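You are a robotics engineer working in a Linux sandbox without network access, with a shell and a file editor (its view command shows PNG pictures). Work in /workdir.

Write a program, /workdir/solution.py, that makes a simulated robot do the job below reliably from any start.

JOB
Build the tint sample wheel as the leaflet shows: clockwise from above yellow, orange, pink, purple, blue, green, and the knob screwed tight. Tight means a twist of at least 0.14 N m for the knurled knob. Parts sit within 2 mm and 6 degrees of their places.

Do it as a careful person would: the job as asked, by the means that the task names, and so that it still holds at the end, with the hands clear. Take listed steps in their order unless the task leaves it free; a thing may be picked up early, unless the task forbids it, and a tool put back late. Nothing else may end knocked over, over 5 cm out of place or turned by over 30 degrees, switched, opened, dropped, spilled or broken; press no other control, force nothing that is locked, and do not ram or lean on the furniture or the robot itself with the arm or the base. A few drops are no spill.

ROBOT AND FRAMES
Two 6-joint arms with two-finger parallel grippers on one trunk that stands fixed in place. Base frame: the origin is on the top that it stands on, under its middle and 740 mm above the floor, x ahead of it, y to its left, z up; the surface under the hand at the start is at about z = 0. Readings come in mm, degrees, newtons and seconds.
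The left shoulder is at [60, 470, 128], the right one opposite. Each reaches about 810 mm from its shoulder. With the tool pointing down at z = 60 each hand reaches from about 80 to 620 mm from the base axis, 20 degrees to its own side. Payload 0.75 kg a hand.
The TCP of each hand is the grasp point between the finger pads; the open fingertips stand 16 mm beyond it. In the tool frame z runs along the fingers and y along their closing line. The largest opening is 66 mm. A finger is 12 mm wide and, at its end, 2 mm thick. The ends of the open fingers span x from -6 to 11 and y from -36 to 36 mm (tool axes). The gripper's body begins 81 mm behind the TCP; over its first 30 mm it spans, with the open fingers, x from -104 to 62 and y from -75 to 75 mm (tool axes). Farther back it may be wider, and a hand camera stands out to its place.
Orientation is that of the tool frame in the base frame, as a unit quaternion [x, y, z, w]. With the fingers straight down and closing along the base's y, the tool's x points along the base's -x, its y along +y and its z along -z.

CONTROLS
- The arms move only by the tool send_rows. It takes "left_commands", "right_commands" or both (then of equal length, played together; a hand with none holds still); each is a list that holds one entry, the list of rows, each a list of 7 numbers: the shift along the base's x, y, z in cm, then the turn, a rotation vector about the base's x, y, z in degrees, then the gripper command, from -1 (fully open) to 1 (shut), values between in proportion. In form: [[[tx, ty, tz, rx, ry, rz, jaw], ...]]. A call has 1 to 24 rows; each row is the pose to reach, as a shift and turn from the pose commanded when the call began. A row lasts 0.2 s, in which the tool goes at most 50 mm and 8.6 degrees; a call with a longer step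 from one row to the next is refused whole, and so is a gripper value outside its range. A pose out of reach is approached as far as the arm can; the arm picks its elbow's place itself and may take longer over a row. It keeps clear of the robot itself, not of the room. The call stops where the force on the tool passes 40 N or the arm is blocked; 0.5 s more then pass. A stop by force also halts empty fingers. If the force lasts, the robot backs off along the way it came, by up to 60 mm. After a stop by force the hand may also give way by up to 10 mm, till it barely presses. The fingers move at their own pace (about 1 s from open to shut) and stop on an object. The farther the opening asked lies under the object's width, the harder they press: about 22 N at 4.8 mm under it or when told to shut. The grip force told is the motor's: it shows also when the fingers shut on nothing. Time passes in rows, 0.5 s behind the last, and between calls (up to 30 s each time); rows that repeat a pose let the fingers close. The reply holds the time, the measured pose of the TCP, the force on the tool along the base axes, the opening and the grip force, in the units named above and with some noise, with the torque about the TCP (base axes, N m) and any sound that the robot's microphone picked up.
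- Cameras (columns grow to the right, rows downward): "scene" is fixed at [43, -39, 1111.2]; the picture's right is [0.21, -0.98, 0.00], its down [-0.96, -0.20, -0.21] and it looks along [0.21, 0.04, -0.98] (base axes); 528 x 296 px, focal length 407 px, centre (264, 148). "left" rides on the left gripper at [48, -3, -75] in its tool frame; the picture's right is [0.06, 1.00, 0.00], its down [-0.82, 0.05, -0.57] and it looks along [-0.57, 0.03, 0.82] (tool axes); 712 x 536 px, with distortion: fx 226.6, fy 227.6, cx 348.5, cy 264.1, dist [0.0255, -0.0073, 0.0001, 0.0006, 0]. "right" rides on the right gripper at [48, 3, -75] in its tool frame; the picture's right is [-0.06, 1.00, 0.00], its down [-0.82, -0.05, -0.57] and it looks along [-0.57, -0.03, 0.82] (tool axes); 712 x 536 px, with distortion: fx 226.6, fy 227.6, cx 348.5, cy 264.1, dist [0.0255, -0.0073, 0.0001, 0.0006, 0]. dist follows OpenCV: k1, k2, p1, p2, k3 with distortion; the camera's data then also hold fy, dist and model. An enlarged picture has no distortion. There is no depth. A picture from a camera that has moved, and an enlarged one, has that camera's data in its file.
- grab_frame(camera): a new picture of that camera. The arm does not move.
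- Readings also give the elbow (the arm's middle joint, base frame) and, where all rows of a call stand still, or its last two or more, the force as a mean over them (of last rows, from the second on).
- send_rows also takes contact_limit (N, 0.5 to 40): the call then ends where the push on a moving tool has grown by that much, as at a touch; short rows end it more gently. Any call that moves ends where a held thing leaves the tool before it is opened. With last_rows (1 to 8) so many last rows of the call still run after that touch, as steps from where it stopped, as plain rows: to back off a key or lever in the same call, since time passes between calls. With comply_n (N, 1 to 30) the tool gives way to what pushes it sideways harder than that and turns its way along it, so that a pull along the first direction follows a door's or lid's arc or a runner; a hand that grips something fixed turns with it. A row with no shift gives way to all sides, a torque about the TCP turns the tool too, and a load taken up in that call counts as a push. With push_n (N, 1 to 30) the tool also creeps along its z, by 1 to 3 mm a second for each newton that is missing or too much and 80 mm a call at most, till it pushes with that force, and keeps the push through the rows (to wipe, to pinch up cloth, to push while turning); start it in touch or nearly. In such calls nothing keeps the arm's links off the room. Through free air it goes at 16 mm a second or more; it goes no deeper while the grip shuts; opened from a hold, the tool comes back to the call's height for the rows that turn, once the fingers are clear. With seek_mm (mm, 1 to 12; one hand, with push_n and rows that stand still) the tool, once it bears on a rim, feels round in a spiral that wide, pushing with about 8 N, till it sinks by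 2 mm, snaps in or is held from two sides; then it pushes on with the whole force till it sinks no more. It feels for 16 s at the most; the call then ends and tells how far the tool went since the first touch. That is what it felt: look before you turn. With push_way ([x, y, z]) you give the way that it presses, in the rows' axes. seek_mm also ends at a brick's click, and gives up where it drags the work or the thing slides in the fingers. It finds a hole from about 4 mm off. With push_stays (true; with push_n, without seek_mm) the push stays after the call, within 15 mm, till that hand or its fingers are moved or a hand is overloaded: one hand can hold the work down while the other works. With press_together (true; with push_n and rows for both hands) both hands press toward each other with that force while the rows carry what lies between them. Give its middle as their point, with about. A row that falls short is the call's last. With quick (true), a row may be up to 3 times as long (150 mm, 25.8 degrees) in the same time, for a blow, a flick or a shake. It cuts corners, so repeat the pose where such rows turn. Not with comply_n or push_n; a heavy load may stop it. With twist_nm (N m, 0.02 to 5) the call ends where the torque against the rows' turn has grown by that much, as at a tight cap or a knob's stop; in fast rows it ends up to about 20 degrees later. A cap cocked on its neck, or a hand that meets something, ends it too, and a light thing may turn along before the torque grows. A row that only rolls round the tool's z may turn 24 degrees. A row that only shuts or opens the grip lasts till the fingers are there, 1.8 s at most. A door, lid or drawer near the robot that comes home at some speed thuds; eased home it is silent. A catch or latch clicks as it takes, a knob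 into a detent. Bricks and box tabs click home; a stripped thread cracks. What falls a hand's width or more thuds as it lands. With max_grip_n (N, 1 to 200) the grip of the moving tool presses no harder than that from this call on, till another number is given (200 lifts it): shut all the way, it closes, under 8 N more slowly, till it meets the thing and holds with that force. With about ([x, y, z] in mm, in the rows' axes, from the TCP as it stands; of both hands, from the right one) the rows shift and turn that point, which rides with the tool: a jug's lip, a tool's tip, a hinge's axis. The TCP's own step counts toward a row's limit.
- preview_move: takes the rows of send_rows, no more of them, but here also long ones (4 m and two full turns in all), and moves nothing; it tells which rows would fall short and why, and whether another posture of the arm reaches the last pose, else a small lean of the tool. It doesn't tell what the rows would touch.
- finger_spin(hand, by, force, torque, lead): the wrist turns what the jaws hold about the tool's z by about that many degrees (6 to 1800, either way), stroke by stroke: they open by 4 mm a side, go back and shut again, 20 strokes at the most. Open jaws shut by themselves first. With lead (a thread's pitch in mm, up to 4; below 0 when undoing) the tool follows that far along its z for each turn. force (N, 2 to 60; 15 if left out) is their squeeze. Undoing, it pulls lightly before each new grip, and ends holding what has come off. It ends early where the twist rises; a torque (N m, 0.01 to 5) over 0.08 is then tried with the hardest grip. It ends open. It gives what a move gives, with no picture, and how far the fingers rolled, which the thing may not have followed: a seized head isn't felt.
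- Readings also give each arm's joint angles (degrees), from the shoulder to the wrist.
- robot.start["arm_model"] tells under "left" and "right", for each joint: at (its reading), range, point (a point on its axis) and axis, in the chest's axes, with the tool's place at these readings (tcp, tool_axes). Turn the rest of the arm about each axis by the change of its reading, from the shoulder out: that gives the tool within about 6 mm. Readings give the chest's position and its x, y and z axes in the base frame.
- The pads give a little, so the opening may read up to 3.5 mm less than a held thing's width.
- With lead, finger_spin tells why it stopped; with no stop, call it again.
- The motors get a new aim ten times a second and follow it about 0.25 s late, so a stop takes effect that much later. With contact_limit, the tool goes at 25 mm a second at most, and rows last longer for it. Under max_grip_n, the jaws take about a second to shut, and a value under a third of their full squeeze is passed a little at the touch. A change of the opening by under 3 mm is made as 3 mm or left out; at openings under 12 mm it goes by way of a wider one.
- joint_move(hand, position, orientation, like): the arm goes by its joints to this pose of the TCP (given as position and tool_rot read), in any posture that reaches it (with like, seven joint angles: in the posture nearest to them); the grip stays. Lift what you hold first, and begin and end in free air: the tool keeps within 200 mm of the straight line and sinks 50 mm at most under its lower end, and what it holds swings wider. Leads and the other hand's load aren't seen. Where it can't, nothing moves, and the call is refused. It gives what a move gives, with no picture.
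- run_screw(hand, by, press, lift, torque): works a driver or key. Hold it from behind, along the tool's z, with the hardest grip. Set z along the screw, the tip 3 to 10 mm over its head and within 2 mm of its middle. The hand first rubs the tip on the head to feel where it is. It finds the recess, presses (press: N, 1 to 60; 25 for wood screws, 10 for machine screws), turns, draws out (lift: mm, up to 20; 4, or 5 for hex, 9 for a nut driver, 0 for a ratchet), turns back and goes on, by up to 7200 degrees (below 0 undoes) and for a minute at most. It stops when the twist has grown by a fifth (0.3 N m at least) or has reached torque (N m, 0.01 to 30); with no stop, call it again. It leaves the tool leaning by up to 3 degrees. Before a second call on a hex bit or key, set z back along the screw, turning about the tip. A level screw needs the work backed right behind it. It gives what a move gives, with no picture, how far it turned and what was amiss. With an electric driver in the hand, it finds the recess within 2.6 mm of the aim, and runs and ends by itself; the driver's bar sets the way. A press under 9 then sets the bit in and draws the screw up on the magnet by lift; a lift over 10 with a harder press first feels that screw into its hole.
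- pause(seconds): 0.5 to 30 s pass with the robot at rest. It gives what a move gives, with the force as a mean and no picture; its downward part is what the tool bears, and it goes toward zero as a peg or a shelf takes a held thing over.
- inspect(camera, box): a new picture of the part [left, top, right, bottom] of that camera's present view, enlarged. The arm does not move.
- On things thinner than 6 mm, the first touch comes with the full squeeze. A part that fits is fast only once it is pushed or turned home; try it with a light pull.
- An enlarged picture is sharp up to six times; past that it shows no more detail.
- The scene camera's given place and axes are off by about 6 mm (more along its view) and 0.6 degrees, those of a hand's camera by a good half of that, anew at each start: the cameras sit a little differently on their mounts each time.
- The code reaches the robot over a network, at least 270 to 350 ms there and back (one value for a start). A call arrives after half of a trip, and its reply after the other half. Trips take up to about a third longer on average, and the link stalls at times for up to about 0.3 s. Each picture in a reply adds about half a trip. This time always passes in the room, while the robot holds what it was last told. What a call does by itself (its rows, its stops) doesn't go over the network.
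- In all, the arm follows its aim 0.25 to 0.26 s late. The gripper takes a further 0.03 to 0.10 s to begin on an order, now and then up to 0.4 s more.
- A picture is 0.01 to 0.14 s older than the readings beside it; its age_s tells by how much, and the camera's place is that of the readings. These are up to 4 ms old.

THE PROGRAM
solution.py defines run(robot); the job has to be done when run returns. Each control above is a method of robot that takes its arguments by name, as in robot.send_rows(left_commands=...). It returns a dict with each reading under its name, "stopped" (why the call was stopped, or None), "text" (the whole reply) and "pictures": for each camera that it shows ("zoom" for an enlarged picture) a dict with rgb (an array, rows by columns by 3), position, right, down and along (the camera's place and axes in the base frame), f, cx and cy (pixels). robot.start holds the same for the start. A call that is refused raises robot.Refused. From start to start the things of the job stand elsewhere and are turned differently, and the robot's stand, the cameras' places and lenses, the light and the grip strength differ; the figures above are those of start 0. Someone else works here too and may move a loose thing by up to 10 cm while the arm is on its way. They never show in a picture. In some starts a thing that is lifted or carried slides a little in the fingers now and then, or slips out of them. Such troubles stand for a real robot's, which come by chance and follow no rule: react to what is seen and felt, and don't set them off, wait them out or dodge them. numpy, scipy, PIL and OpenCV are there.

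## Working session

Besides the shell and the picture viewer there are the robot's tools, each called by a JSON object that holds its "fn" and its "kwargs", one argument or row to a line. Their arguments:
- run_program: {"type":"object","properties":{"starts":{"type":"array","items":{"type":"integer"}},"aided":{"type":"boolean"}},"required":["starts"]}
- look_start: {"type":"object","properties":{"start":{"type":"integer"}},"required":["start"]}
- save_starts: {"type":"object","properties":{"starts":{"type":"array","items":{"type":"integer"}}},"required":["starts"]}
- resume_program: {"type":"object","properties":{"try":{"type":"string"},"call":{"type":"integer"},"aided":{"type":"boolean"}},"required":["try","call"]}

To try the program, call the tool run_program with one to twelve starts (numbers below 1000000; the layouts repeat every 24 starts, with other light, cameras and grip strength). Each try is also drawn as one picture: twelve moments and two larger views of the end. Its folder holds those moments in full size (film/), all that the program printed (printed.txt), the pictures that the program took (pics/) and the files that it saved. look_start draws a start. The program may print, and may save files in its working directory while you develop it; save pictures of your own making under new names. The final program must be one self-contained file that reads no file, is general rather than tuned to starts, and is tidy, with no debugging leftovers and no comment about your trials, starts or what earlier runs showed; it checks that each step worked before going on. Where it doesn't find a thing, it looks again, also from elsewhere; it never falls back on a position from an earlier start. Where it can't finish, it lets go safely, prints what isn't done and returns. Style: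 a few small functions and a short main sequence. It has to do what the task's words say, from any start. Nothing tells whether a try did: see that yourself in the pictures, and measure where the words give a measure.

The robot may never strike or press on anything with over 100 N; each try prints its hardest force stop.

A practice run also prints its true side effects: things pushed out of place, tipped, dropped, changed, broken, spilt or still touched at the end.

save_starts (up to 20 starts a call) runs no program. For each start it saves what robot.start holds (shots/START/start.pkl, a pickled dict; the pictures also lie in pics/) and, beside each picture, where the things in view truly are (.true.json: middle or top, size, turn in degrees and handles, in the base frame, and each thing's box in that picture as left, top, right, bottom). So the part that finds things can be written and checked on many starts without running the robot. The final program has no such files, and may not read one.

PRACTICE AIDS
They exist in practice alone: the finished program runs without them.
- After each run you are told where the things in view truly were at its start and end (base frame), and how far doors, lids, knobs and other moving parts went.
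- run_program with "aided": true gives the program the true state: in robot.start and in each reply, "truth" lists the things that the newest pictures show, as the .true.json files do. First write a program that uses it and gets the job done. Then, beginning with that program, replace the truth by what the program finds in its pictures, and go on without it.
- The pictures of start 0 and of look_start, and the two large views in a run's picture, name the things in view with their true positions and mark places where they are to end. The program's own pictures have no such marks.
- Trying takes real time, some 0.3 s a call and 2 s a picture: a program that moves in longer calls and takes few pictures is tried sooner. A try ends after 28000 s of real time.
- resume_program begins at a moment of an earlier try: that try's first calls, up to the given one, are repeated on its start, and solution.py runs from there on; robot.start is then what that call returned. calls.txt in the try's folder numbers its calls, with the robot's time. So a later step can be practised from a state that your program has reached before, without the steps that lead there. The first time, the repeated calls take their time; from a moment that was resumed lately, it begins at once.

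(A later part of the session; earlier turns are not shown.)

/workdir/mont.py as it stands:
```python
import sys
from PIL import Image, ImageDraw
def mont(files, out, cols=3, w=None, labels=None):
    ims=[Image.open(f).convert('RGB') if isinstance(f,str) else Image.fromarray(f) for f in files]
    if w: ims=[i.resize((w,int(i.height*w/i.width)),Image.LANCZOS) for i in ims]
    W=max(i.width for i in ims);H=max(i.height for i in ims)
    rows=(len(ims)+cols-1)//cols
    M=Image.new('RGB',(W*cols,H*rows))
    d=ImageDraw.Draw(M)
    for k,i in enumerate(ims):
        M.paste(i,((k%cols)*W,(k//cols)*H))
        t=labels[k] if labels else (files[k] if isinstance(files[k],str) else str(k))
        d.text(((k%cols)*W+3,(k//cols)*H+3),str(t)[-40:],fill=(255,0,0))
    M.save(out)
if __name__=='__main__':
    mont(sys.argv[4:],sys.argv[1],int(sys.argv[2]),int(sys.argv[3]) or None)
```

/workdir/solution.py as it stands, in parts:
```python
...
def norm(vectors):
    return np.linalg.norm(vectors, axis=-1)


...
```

```bash
cd /workdir && md5sum solution.py /tmp/clean_v5.py && ls runs | tail -8 && for d in runs/056_start*; do echo "== $d"; cat $d/printed.txt; done; python3 - <<'E'
import glob
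from mont import mont
ds=sorted(glob.glob('/workdir/runs/056_start*'))
mont([sorted(glob.glob(d+'/film/*'))[-1] for d in ds],'/tmp/end056.png',3,640,[d.split('_')[-1] for d in ds])
E
```

```text
9e20907d8cd7190639704b4b34a05d26  solution.py
9e20907d8cd7190639704b4b34a05d26  /tmp/clean_v5.py
053_start83
055_start83
056_start107
056_start84
056_start85
056_start86
056_start87
056_start88
== runs/056_start107
yellow lens: it is no longer where it was
== runs/056_start84
== runs/056_start85
== runs/056_start86
== runs/056_start87
== runs/056_start88
```

View /tmp/end056.png

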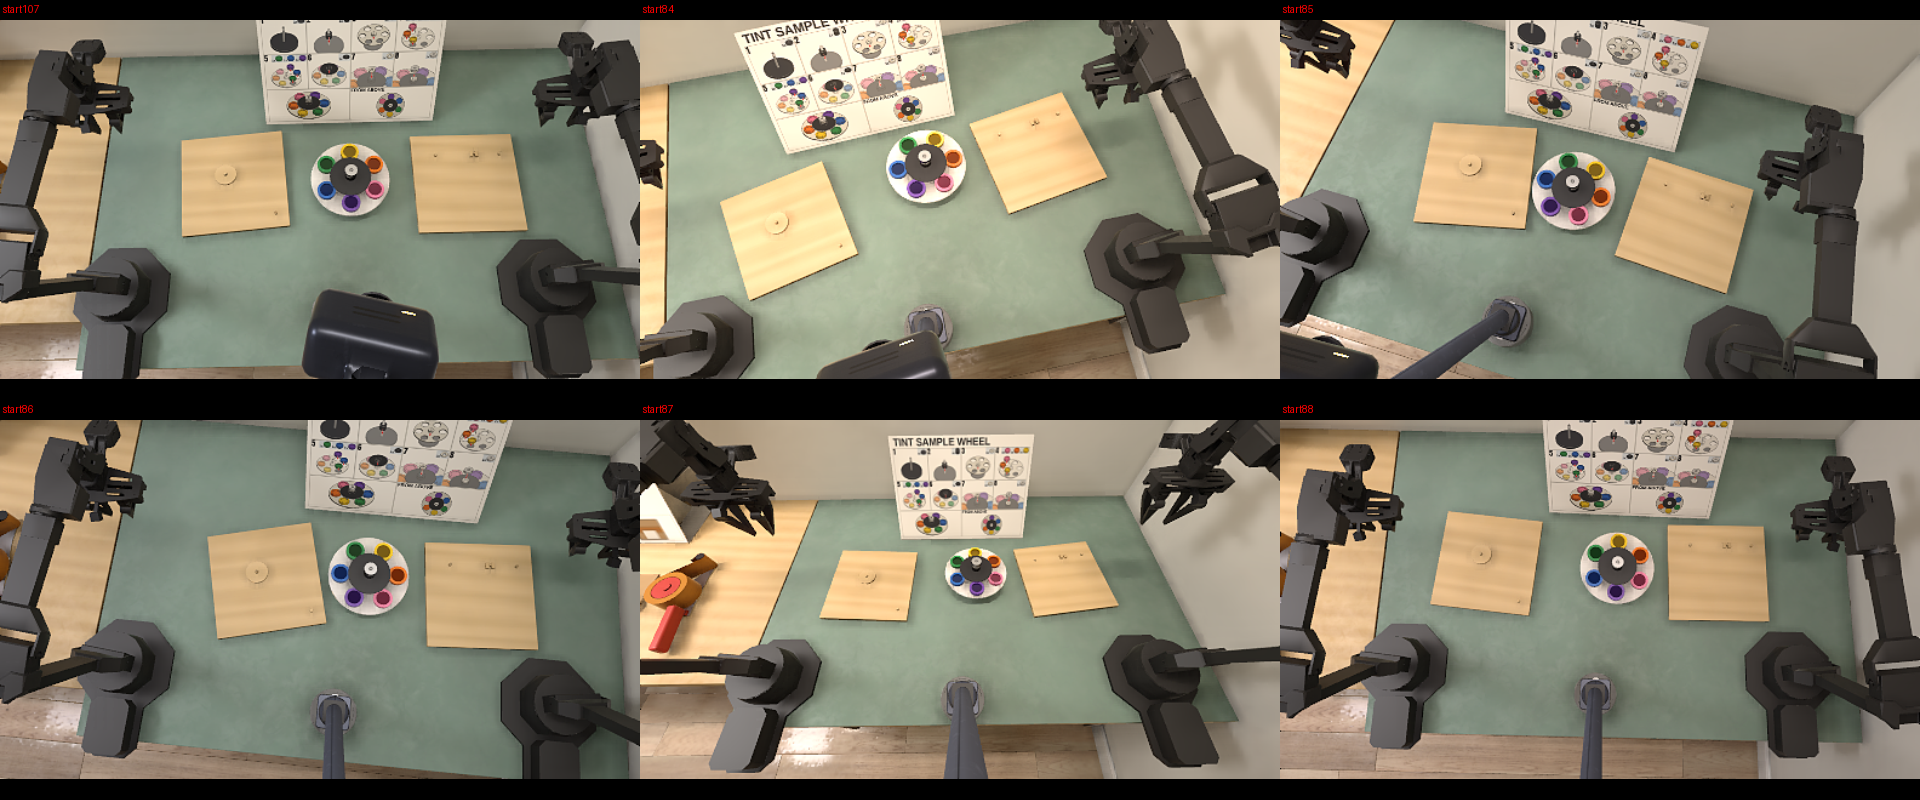

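{"fn": "run_program", "kwargs": {
  "starts": [89,90,91,92,93,103]
}}

```text
start 89: the program ran to its end; ended at 1140 s after 665 calls; force stops 0; side effects: none; picture: runs/057_start89/film.png
truly, at the start (base frame, mm): spacer sleeve middle [136.0, 142.0, 11.0], turned 170.0 degrees; lens wheel middle [339.0, 163.0, 21.0], turned 170.0 degrees; yellow sample lens middle [289.0, -325.0, 21.0], turned -90.0 degrees; orange sample lens middle [224.0, -286.0, 21.0], turned 97.0 degrees; pink sample lens middle [259.0, -436.0, 21.0], turned 112.0 degrees; purple sample lens middle [138.0, -289.0, 9.0], turned -62.0 degrees; blue sample lens middle [289.0, -247.0, 21.0], turned -90.0 degrees; green sample lens middle [146.0, -212.0, 9.0], turned 3.0 degrees; keeper disc middle [379.0, -257.0, 20.0], turned -90.0 degrees; nylon washer middle [379.0, -350.0, 22.0], turned -90.0 degrees; knurled knob middle [319.0, -401.0, 20.0], turned -94.0 degrees; wheel foot middle [309.0, -45.0, 45.0], turned -90.0 degrees; tint wheel leaflet middle [560.0, -46.0, 133.0], turned -90.0 degrees; right tint wheel parts board middle [309.0, -325.0, 12.0], turned -90.0 degrees; left tint wheel parts board middle [305.0, 276.0, 12.0], turned -94.0 degrees
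truly, at the end (base frame, mm): spacer sleeve middle [308.0, -46.0, 25.0], turned -149.0 degrees; lens wheel middle [309.0, -46.0, 45.0], turned 149.0 degrees; yellow sample lens middle [373.0, -47.0, 45.0], turned -121.0 degrees; orange sample lens middle [341.0, -101.0, 45.0], turned 50.0 degrees; pink sample lens middle [276.0, -101.0, 45.0], turned 87.0 degrees; purple sample lens middle [244.0, -45.0, 45.0], turned -113.0 degrees; blue sample lens middle [277.0, 10.0, 45.0], turned -103.0 degrees; green sample lens middle [341.0, 9.0, 45.0], turned -47.0 degrees; keeper disc middle [308.0, -46.0, 62.0], turned -99.0 degrees; nylon washer middle [308.0, -46.0, 72.0], turned -116.0 degrees; knurled knob middle [309.0, -46.0, 83.0], turned -104.0 degrees; right tint wheel parts board middle [308.0, -325.0, 12.0], turned -90.0 degrees; left tint wheel parts board middle [305.0, 276.0, 12.0], turned -94.0 degrees

start 90: the program ran to its end; ended at 1272 s after 789 calls; force stops 0; side effects: none; picture: runs/057_start90/film.png
truly, at the start (base frame, mm): spacer sleeve middle [280.0, 110.0, 23.0], turned -80.0 degrees; lens wheel middle [274.0, 267.0, 24.0], turned 1.0 degrees; yellow sample lens middle [339.0, -325.0, 21.0], turned -90.0 degrees; orange sample lens middle [229.0, -197.0, 15.0], turned -61.0 degrees; pink sample lens middle [363.0, -424.0, 21.0], turned 96.0 degrees; purple sample lens middle [278.0, -449.0, 21.0], turned 72.0 degrees; blue sample lens middle [339.0, -247.0, 21.0], turned -90.0 degrees; green sample lens middle [211.0, -333.0, 9.0], turned 121.0 degrees; keeper disc middle [438.0, -193.0, 19.0], turned -22.0 degrees; nylon washer middle [429.0, -350.0, 22.0], turned -90.0 degrees; knurled knob middle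 [451.0, -461.0, 12.0], turned -140.0 degrees; right tint wheel parts board middle [359.0, -325.0, 12.0], turned -90.0 degrees; left tint wheel parts board middle [354.0, 220.0, 12.0], turned -80.0 degrees; red tape gun middle [273.0, 829.0, 29.0], turned 10.0 degrees
truly, at the end (base frame, mm): lens wheel middle [355.0, -52.0, 45.0], turned -33.0 degrees; yellow sample lens middle [418.0, -55.0, 45.0], turned -101.0 degrees; orange sample lens middle [384.0, -109.0, 45.0], turned -157.0 degrees; pink sample lens middle [320.0, -105.0, 45.0], turned 66.0 degrees; purple sample lens middle [290.0, -49.0, 45.0], turned 101.0 degrees; blue sample lens middle [325.0, 4.0, 45.0], turned -63.0 degrees; green sample lens middle [389.0, 2.0, 45.0], turned 33.0 degrees; keeper disc middle [355.0, -52.0, 62.0], turned -41.0 degrees; nylon washer middle [355.0, -52.0, 72.0], turned -125.0 degrees; knurled knob middle [354.0, -52.0, 83.0], turned -137.0 degrees; right tint wheel parts board middle [359.0, -325.0, 12.0], turned -90.0 degrees; left tint wheel parts board middle [354.0, 220.0, 12.0], turned -80.0 degrees

start 91: the program ran to its end; ended at 1291 s after 809 calls; force stops 0; side effects: none; picture: runs/057_start91/film.png
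truly, at the start (base frame, mm): spacer sleeve middle [197.0, 121.0, 11.0], turned -12.0 degrees; lens wheel middle [332.0, 289.0, 27.0], turned -83.0 degrees; yellow sample lens middle [293.0, -339.0, 21.0], turned -85.0 degrees; orange sample lens middle [196.0, -227.0, 21.0], turned -161.0 degrees; pink sample lens middle [297.0, -439.0, 21.0], turned 15.0 degrees; purple sample lens middle [166.0, -350.0, 9.0], turned 28.0 degrees; blue sample lens middle [452.0, -363.0, 16.0], turned 75.0 degrees; green sample lens middle [119.0, -250.0, 9.0], turned 2.0 degrees; keeper disc middle [377.0, -263.0, 20.0], turned -85.0 degrees; nylon washer middle [385.0, -356.0, 22.0], turned -85.0 degrees; knurled knob middle [399.0, -464.0, 12.0], turned -71.0 degrees; wheel foot middle [309.0, -45.0, 45.0], turned -90.0 degrees; right tint wheel parts board middle [313.0, -337.0, 12.0], turned -85.0 degrees; tint wheel leaflet middle [576.0, -58.0, 133.0], turned -90.0 degrees; left tint wheel parts board middle [316.0, 269.0, 12.0], turned -83.0 degrees
truly, at the end (base frame, mm): spacer sleeve middle [310.0, -47.0, 25.0], turned 20.0 degrees; lens wheel middle [311.0, -47.0, 45.0], turned -110.0 degrees; yellow sample lens middle [371.0, -70.0, 45.0], turned -126.0 degrees; orange sample lens middle [322.0, -111.0, 45.0], turned -166.0 degrees; pink sample lens middle [262.0, -89.0, 45.0], turned -19.0 degrees; purple sample lens middle [251.0, -26.0, 45.0], turned 138.0 degrees; blue sample lens middle [300.0, 16.0, 45.0], turned 77.0 degrees; green sample lens middle [360.0, -7.0, 45.0], turned 47.0 degrees; keeper disc middle [311.0, -47.0, 62.0], turned -75.0 degrees; nylon washer middle [311.0, -47.0, 72.0], turned -123.0 degrees; knurled knob middle [311.0, -47.0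, 83.0], turned -58.0 degrees; right tint wheel parts board middle [313.0, -337.0, 12.0], turned -85.0 degrees; left tint wheel parts board middle [315.0, 270.0, 12.0], turned -83.0 degrees

start 92: the program ran to its end; ended at 1278 s after 774 calls; force stops 0; side effects: none; picture: runs/057_start92/film.png
truly, at the start (base frame, mm): spacer sleeve middle [183.0, 131.0, 23.0], turned 120.0 degrees; lens wheel middle [289.0, 285.0, 23.0], turned 105.0 degrees; yellow sample lens middle [294.0, -323.0, 21.0], turned -89.0 degrees; orange sample lens middle [164.0, -189.0, 9.0], turned -1.0 degrees; pink sample lens middle [302.0, -424.0, 21.0], turned 76.0 degrees; purple sample lens middle [228.0, -444.0, 21.0], turned 48.0 degrees; blue sample lens middle [433.0, -350.0, 21.0], turned 102.0 degrees; green sample lens middle [196.0, -373.0, 21.0], turned 161.0 degrees; keeper disc middle [383.0, -254.0, 20.0], turned -89.0 degrees; nylon washer middle [384.0, -347.0, 22.0], turned -89.0 degrees; knurled knob middle [368.0, -427.0, 20.0], turned -128.0 degrees; right tint wheel parts board middle [314.0, -322.0, 12.0], turned -89.0 degrees; left tint wheel parts board middle [264.0, 188.0, 12.0], turned -80.0 degrees; red tape gun middle [223.0, 829.0, 29.0], turned 10.0 degrees
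truly, at the end (base frame, mm): lens wheel middle [312.0, -58.0, 45.0], turned 33.0 degrees; yellow sample lens middle [376.0, -55.0, 45.0], turned -145.0 degrees; orange sample lens middle [346.0, -112.0, 45.0], turned -58.0 degrees; pink sample lens middle [283.0, -116.0, 45.0], turned 64.0 degrees; purple sample lens middle [248.0, -62.0, 45.0], turned 88.0 degrees; blue sample lens middle [278.0, -5.0, 45.0], turned 61.0 degrees; green sample lens middle [342.0, -2.0, 45.0], turned -112.0 degrees; keeper disc middle [313.0, -58.0, 62.0], turned -121.0 degrees; nylon washer middle [313.0, -58.0, 72.0], turned -118.0 degrees; knurled knob middle [313.0, -58.0, 83.0], turned -148.0 degrees; right tint wheel parts board middle [313.0, -323.0, 12.0], turned -89.0 degrees; left tint wheel parts board middle [263.0, 189.0, 12.0], turned -80.0 degrees
lens wheel: stopped in row 5 (left hand): the held thing left the tool; the commanded pose is now the measured one

start 93: the program ran to its end; ended at 1287 s after 803 calls; force stops 0; side effects: none; picture: runs/057_start93/film.png
truly, at the start (base frame, mm): spacer sleeve middle [205.0, 140.0, 11.0], turned 26.0 degrees; lens wheel middle [439.0, 369.0, 22.0], turned 128.0 degrees; yellow sample lens middle [305.0, -344.0, 21.0], turned 83.0 degrees; orange sample lens middle [276.0, -416.0, 21.0], turned 144.0 degrees; pink sample lens middle [404.0, -442.0, 21.0], turned 161.0 degrees; purple sample lens middle [194.0, -221.0, 9.0], turned 105.0 degrees; blue sample lens middle [493.0, -357.0, 21.0], turned -169.0 degrees; green sample lens middle [180.0, -342.0, 9.0], turned -23.0 degrees; keeper disc middle [408.0, -224.0, 20.0], turned 171.0 degrees; nylon washer middle [440.0, -366.0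, 22.0], turned -87.0 degrees; knurled knob middle [489.0, -421.0, 20.0], turned -27.0 degrees; right tint wheel parts board middle [369.0, -345.0, 12.0], turned -87.0 degrees; left tint wheel parts board middle [373.0, 267.0, 12.0], turned -96.0 degrees
truly, at the end (base frame, mm): lens wheel middle [359.0, -59.0, 45.0], turned 68.0 degrees; yellow sample lens middle [418.0, -83.0, 45.0], turned 64.0 degrees; orange sample lens middle [368.0, -123.0, 45.0], turned 146.0 degrees; pink sample lens middle [308.0, -99.0, 45.0], turned 114.0 degrees; purple sample lens middle [299.0, -36.0, 45.0], turned 34.0 degrees; blue sample lens middle [349.0, 5.0, 45.0], turned -134.0 degrees; green sample lens middle [409.0, -20.0, 45.0], turned 161.0 degrees; keeper disc middle [358.0, -59.0, 62.0], turned -167.0 degrees; nylon washer middle [359.0, -59.0, 72.0], turned -137.0 degrees; knurled knob middle [359.0, -59.0, 83.0], turned 107.0 degrees; right tint wheel parts board middle [369.0, -345.0, 12.0], turned -87.0 degrees; left tint wheel parts board middle [373.0, 267.0, 12.0], turned -96.0 degrees

start 103: the program ran to its end; ended at 1376 s after 818 calls; force stops 0; side effects: none; picture: runs/057_start103/film.png
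truly, at the start (base frame, mm): spacer sleeve middle [152.0, 168.0, 12.0], turned 89.0 degrees; lens wheel middle [316.0, 372.0, 21.0], turned 56.0 degrees; yellow sample lens middle [295.0, -394.0, 21.0], turned -71.0 degrees; orange sample lens middle [118.0, -250.0, 9.0], turned 127.0 degrees; pink sample lens middle [439.0, -431.0, 15.0], turned -172.0 degrees; purple sample lens middle [158.0, -358.0, 9.0], turned 164.0 degrees; blue sample lens middle [290.0, -232.0, 21.0], turned -89.0 degrees; green sample lens middle [222.0, -228.0, 21.0], turned 114.0 degrees; keeper disc middle [393.0, -190.0, 20.0], turned 139.0 degrees; nylon washer middle [381.0, -334.0, 22.0], turned -89.0 degrees; knurled knob middle [421.0, -308.0, 20.0], turned -13.0 degrees; right tint wheel parts board middle [311.0, -310.0, 12.0], turned -89.0 degrees; left tint wheel parts board middle [304.0, 254.0, 12.0], turned -88.0 degrees
truly, at the end (base frame, mm): lens wheel middle [311.0, -53.0, 45.0], turned -13.0 degrees; yellow sample lens middle [371.0, -35.0, 45.0], turned -111.0 degrees; orange sample lens middle [357.0, -97.0, 45.0], turned 42.0 degrees; pink sample lens middle [295.0, -115.0, 45.0], turned -91.0 degrees; purple sample lens middle [249.0, -72.0, 45.0], turned -121.0 degrees; blue sample lens middle [264.0, -10.0, 45.0], turned -101.0 degrees; green sample lens middle [326.0, 9.0, 45.0], turned 135.0 degrees; keeper disc middle [310.0, -53.0, 62.0], turned -175.0 degrees; nylon washer middle [311.0, -53.0, 72.0], turned -134.0 degrees; knurled knob middle [311.0, -53.0, 83.0], turned 39.0 degrees; right tint wheel parts board middle [310.0, -311.0, 12.0], turned -90.0 degrees; left tint wheel parts board middle [304.0, 254.0, 12.0], turned -88.0 degrees
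yellow lens: it is no longer where it was
```

```bash
cd /workdir && md5sum solution.py && ls runs/057_start92 && for d in runs/057_start*; do echo "== $d"; cat $d/printed.txt; done; tail -45 runs/057_start92/calls.txt | cut -c1-260; python3 - <<'E'
import glob
from mont import mont
ds=sorted(glob.glob('/workdir/runs/057_start*'))
mont([sorted(glob.glob(d+'/film/*'))[-1] for d in ds],'/tmp/end057.png',3,640,[d.split('_')[-1] for d in ds])
E
```

```text
9e20907d8cd7190639704b4b34a05d26  solution.py
calls.txt
film
film.png
pics
printed.txt
solution.py
== runs/057_start103
yellow lens: it is no longer where it was
== runs/057_start89
== runs/057_start90
== runs/057_start91
== runs/057_start92
lens wheel: stopped in row 5 (left hand): the held thing left the tool; the commanded pose is now the measured one
== runs/057_start93
730 1210.6 s inspect
731 1211.9 s send_rows
732 1213.0 s send_rows
733 1214.2 s send_rows
734 1215.3 s send_rows
735 1216.4 s send_rows
736 1217.5 s send_rows
737 1218.5 s send_rows
738 1219.7 s send_rows
739 1221.3 s send_rows
740 1222.4 s send_rows
741 1223.5 s send_rows
742 1224.6 s send_rows
743 1225.6 s send_rows
744 1226.7 s send_rows
745 1227.8 s send_rows
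746 1229.4 s send_rows
747 1231.1 s send_rows
748 1231.4 s inspect
749 1233.6 s send_rows
750 1234.0 s preview_move
751 1239.3 s send_rows
752 1244.4 s send_rows
753 1244.7 s inspect
754 1246.5 s inspect
755 1247.2 s preview_move
756 1247.5 s inspect
757 1249.3 s inspect
758 1250.0 s preview_move
759 1253.5 s send_rows
760 1253.8 s inspect
761 1255.6 s inspect
762 1256.2 s preview_move
763 1259.6 s send_rows
764 1262.6 s send_rows
765 1263.0 s inspect
766 1264.8 s inspect
767 1265.4 s preview_move
768 1268.7 s send_rows
769 1269.0 s inspect
770 1270.8 s inspect
771 1271.5 s preview_move
772 1271.8 s inspect
773 1273.6 s inspect
774 1277.9 s send_rows
```

View /tmp/end057.png

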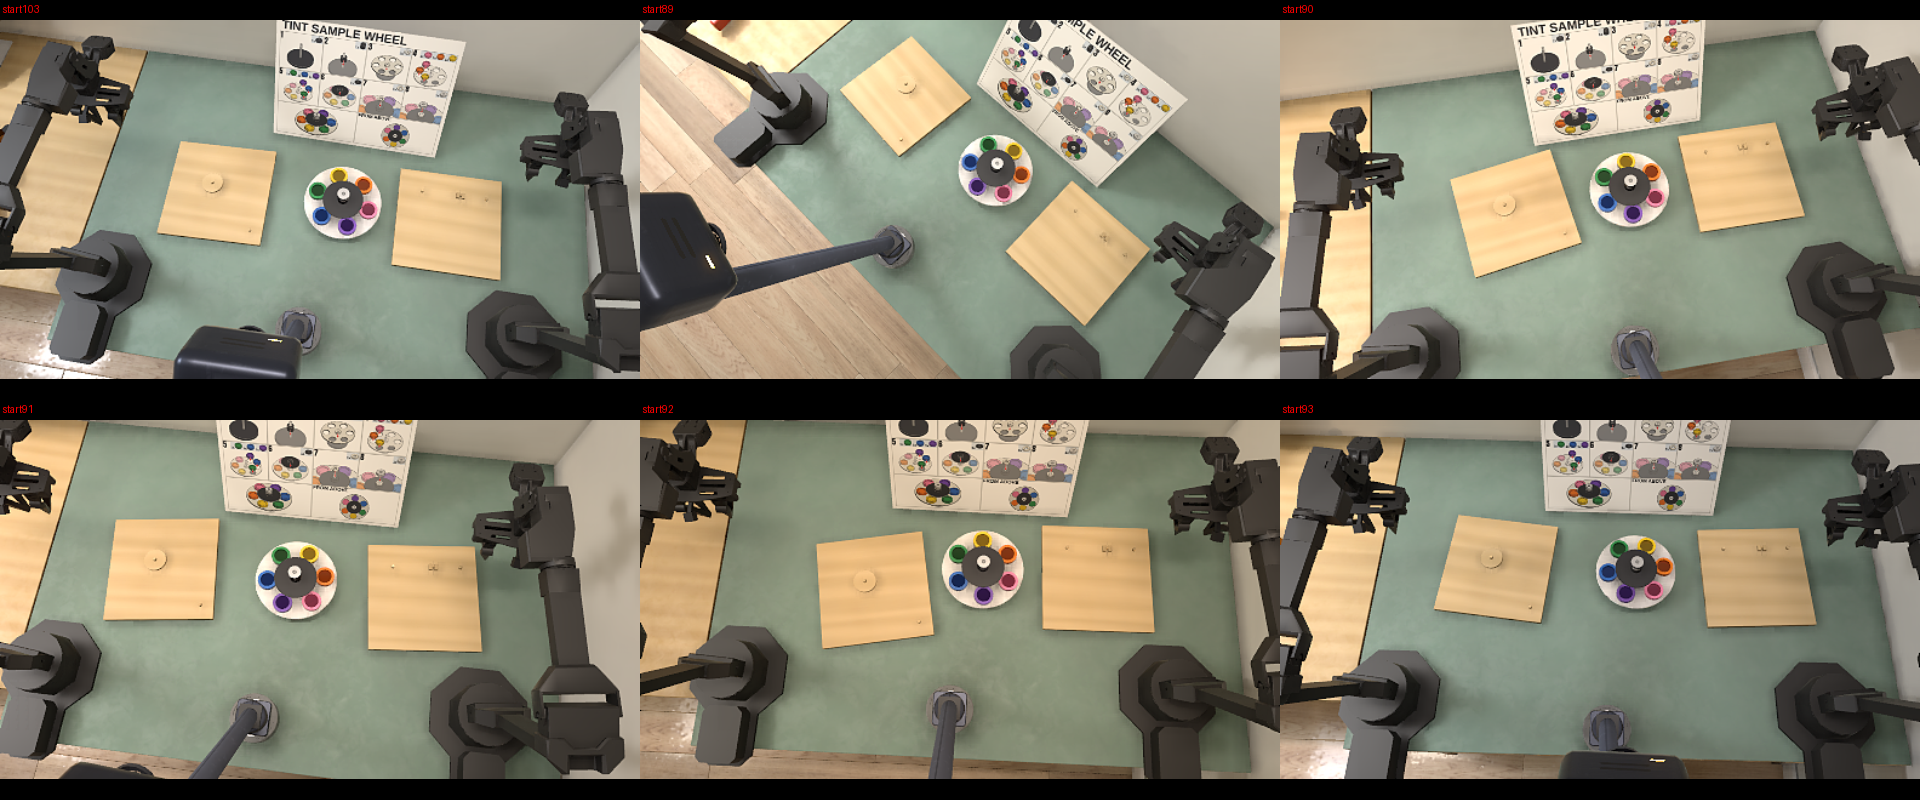

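View /workdir/runs/057_start92/film.png

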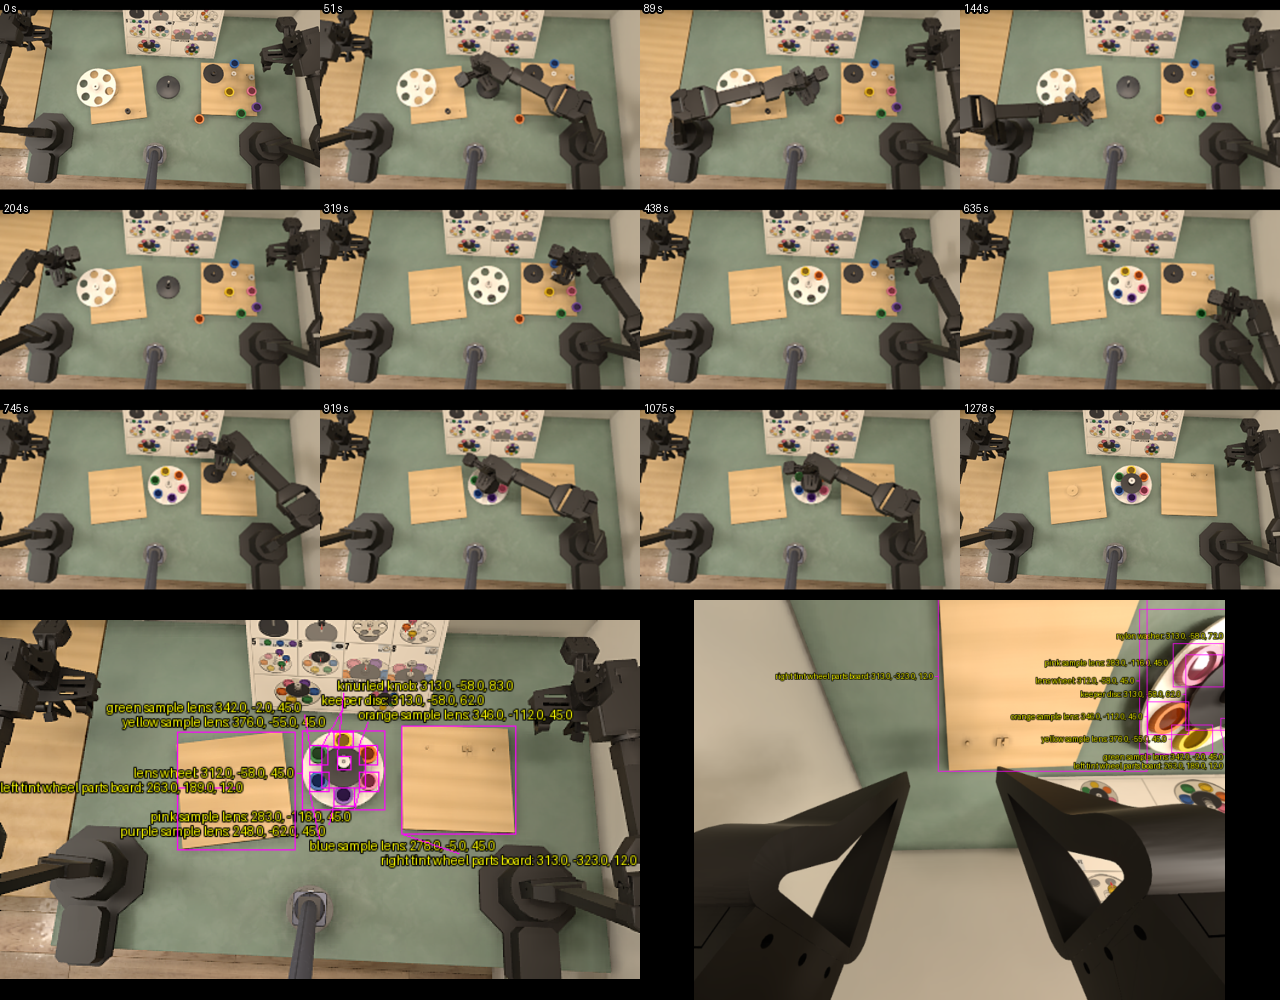

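```bash
cd /workdir && python3 - <<'E'
import numpy as np
# start: foot x at the start, wheel (x, y, turn), six lenses, keeper, washer, knob
D={84:(359,(362,-59,1),[(419,-90),(363,-123),(308,-91),(307,-27),(361,5),(417,-26)],[(362,-59)]*3),
85:(309,(309,-46,-63),[(363,-81),(306,-110),(252,-75),(255,-11),(313,18),(366,-17)],[(309,-46)]*3),
86:(309,(311,-53,3),[(367,-82),(314,-118),(257,-88),(254,-24),(307,11),(364,-18)],[(311,-54),(311,-54),(311,-53)]),
87:(359,(358,-45,-150),[(422,-45),(390,-100),(326,-101),(294,-45),(326,11),(390,10)],[(359,-45)]*3),
88:(309,(310,-47,-32),[(374,-50),(340,-103),(276,-102),(246,-45),(279,9),(343,7)],[(310,-47)]*3),
107:(309,(310,-45,-91),[(374,-46),(341,-101),(277,-100),(246,-44),(278,11),(343,10)],[(310,-45),(310,-44),(309,-45)]),
89:(309,(309,-46,149),[(373,-47),(341,-101),(276,-101),(244,-45),(277,10),(341,9)],[(308,-46),(308,-46),(309,-46)]),
90:(359,(355,-52,-33),[(418,-55),(384,-109),(320,-105),(290,-49),(325,4),(389,2)],[(355,-52),(355,-52),(354,-52)]),
91:(309,(311,-47,-110),[(371,-70),(322,-111),(262,-89),(251,-26),(300,16),(360,-7)],[(311,-47)]*3),
92:(309,(312,-58,33),[(376,-55),(346,-112),(283,-116),(248,-62),(278,-5),(342,-2)],[(313,-58)]*3),
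93:(359,(359,-59,68),[(418,-83),(368,-123),(308,-99),(299,-36),(349,5),(409,-20)],[(358,-59),(359,-59),(359,-59)]),
103:(309,(311,-53,-13),[(371,-35),(357,-97),(295,-115),(249,-72),(264,-10),(326,9)],[(310,-53),(311,-53),(311,-53)])}
for s,(fx,(x,y,t),L,C) in D.items():
    L=np.array(L,float)-(x,y); b=np.degrees(np.arctan2(L[0,1],L[0,0])); y0=t+30+60*round((b-t-30)/60)
    a=np.radians(y0-60*np.arange(6)); H=64*np.c_[np.cos(a),np.sin(a)]
    print(s,"lens miss max %.1f"%np.linalg.norm(L-H,axis=1).max(),"stack miss %.1f"%np.linalg.norm(np.array(C)-(x,y),axis=1).max(),"stand shift %.0f"%np.hypot(x-fx,y+45))
E
grep -c . solution.py; grep -n -i "start [0-9]\|trial\|debug\|TODO" solution.py; cmp solution.py runs/057_start92/solution.py && cmp solution.py runs/056_start84/solution.py && echo same
```

```text
84 lens miss max 1.4 stack miss 0.0 stand shift 14
85 lens miss max 0.7 stack miss 0.0 stand shift 1
86 lens miss max 1.1 stack miss 1.0 stand shift 8
87 lens miss max 0.6 stack miss 1.0 stand shift 1
88 lens miss max 1.1 stack miss 0.0 stand shift 2
107 lens miss max 1.0 stack miss 1.0 stand shift 1
89 lens miss max 1.4 stack miss 1.0 stand shift 1
90 lens miss max 1.4 stack miss 1.0 stand shift 8
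91 lens miss max 1.1 stack miss 0.0 stand shift 3
92 lens miss max 1.4 stack miss 1.0 stand shift 13
93 lens miss max 1.3 stack miss 1.0 stand shift 14
103 lens miss max 1.6 stack miss 1.0 stand shift 8
1040
same
```

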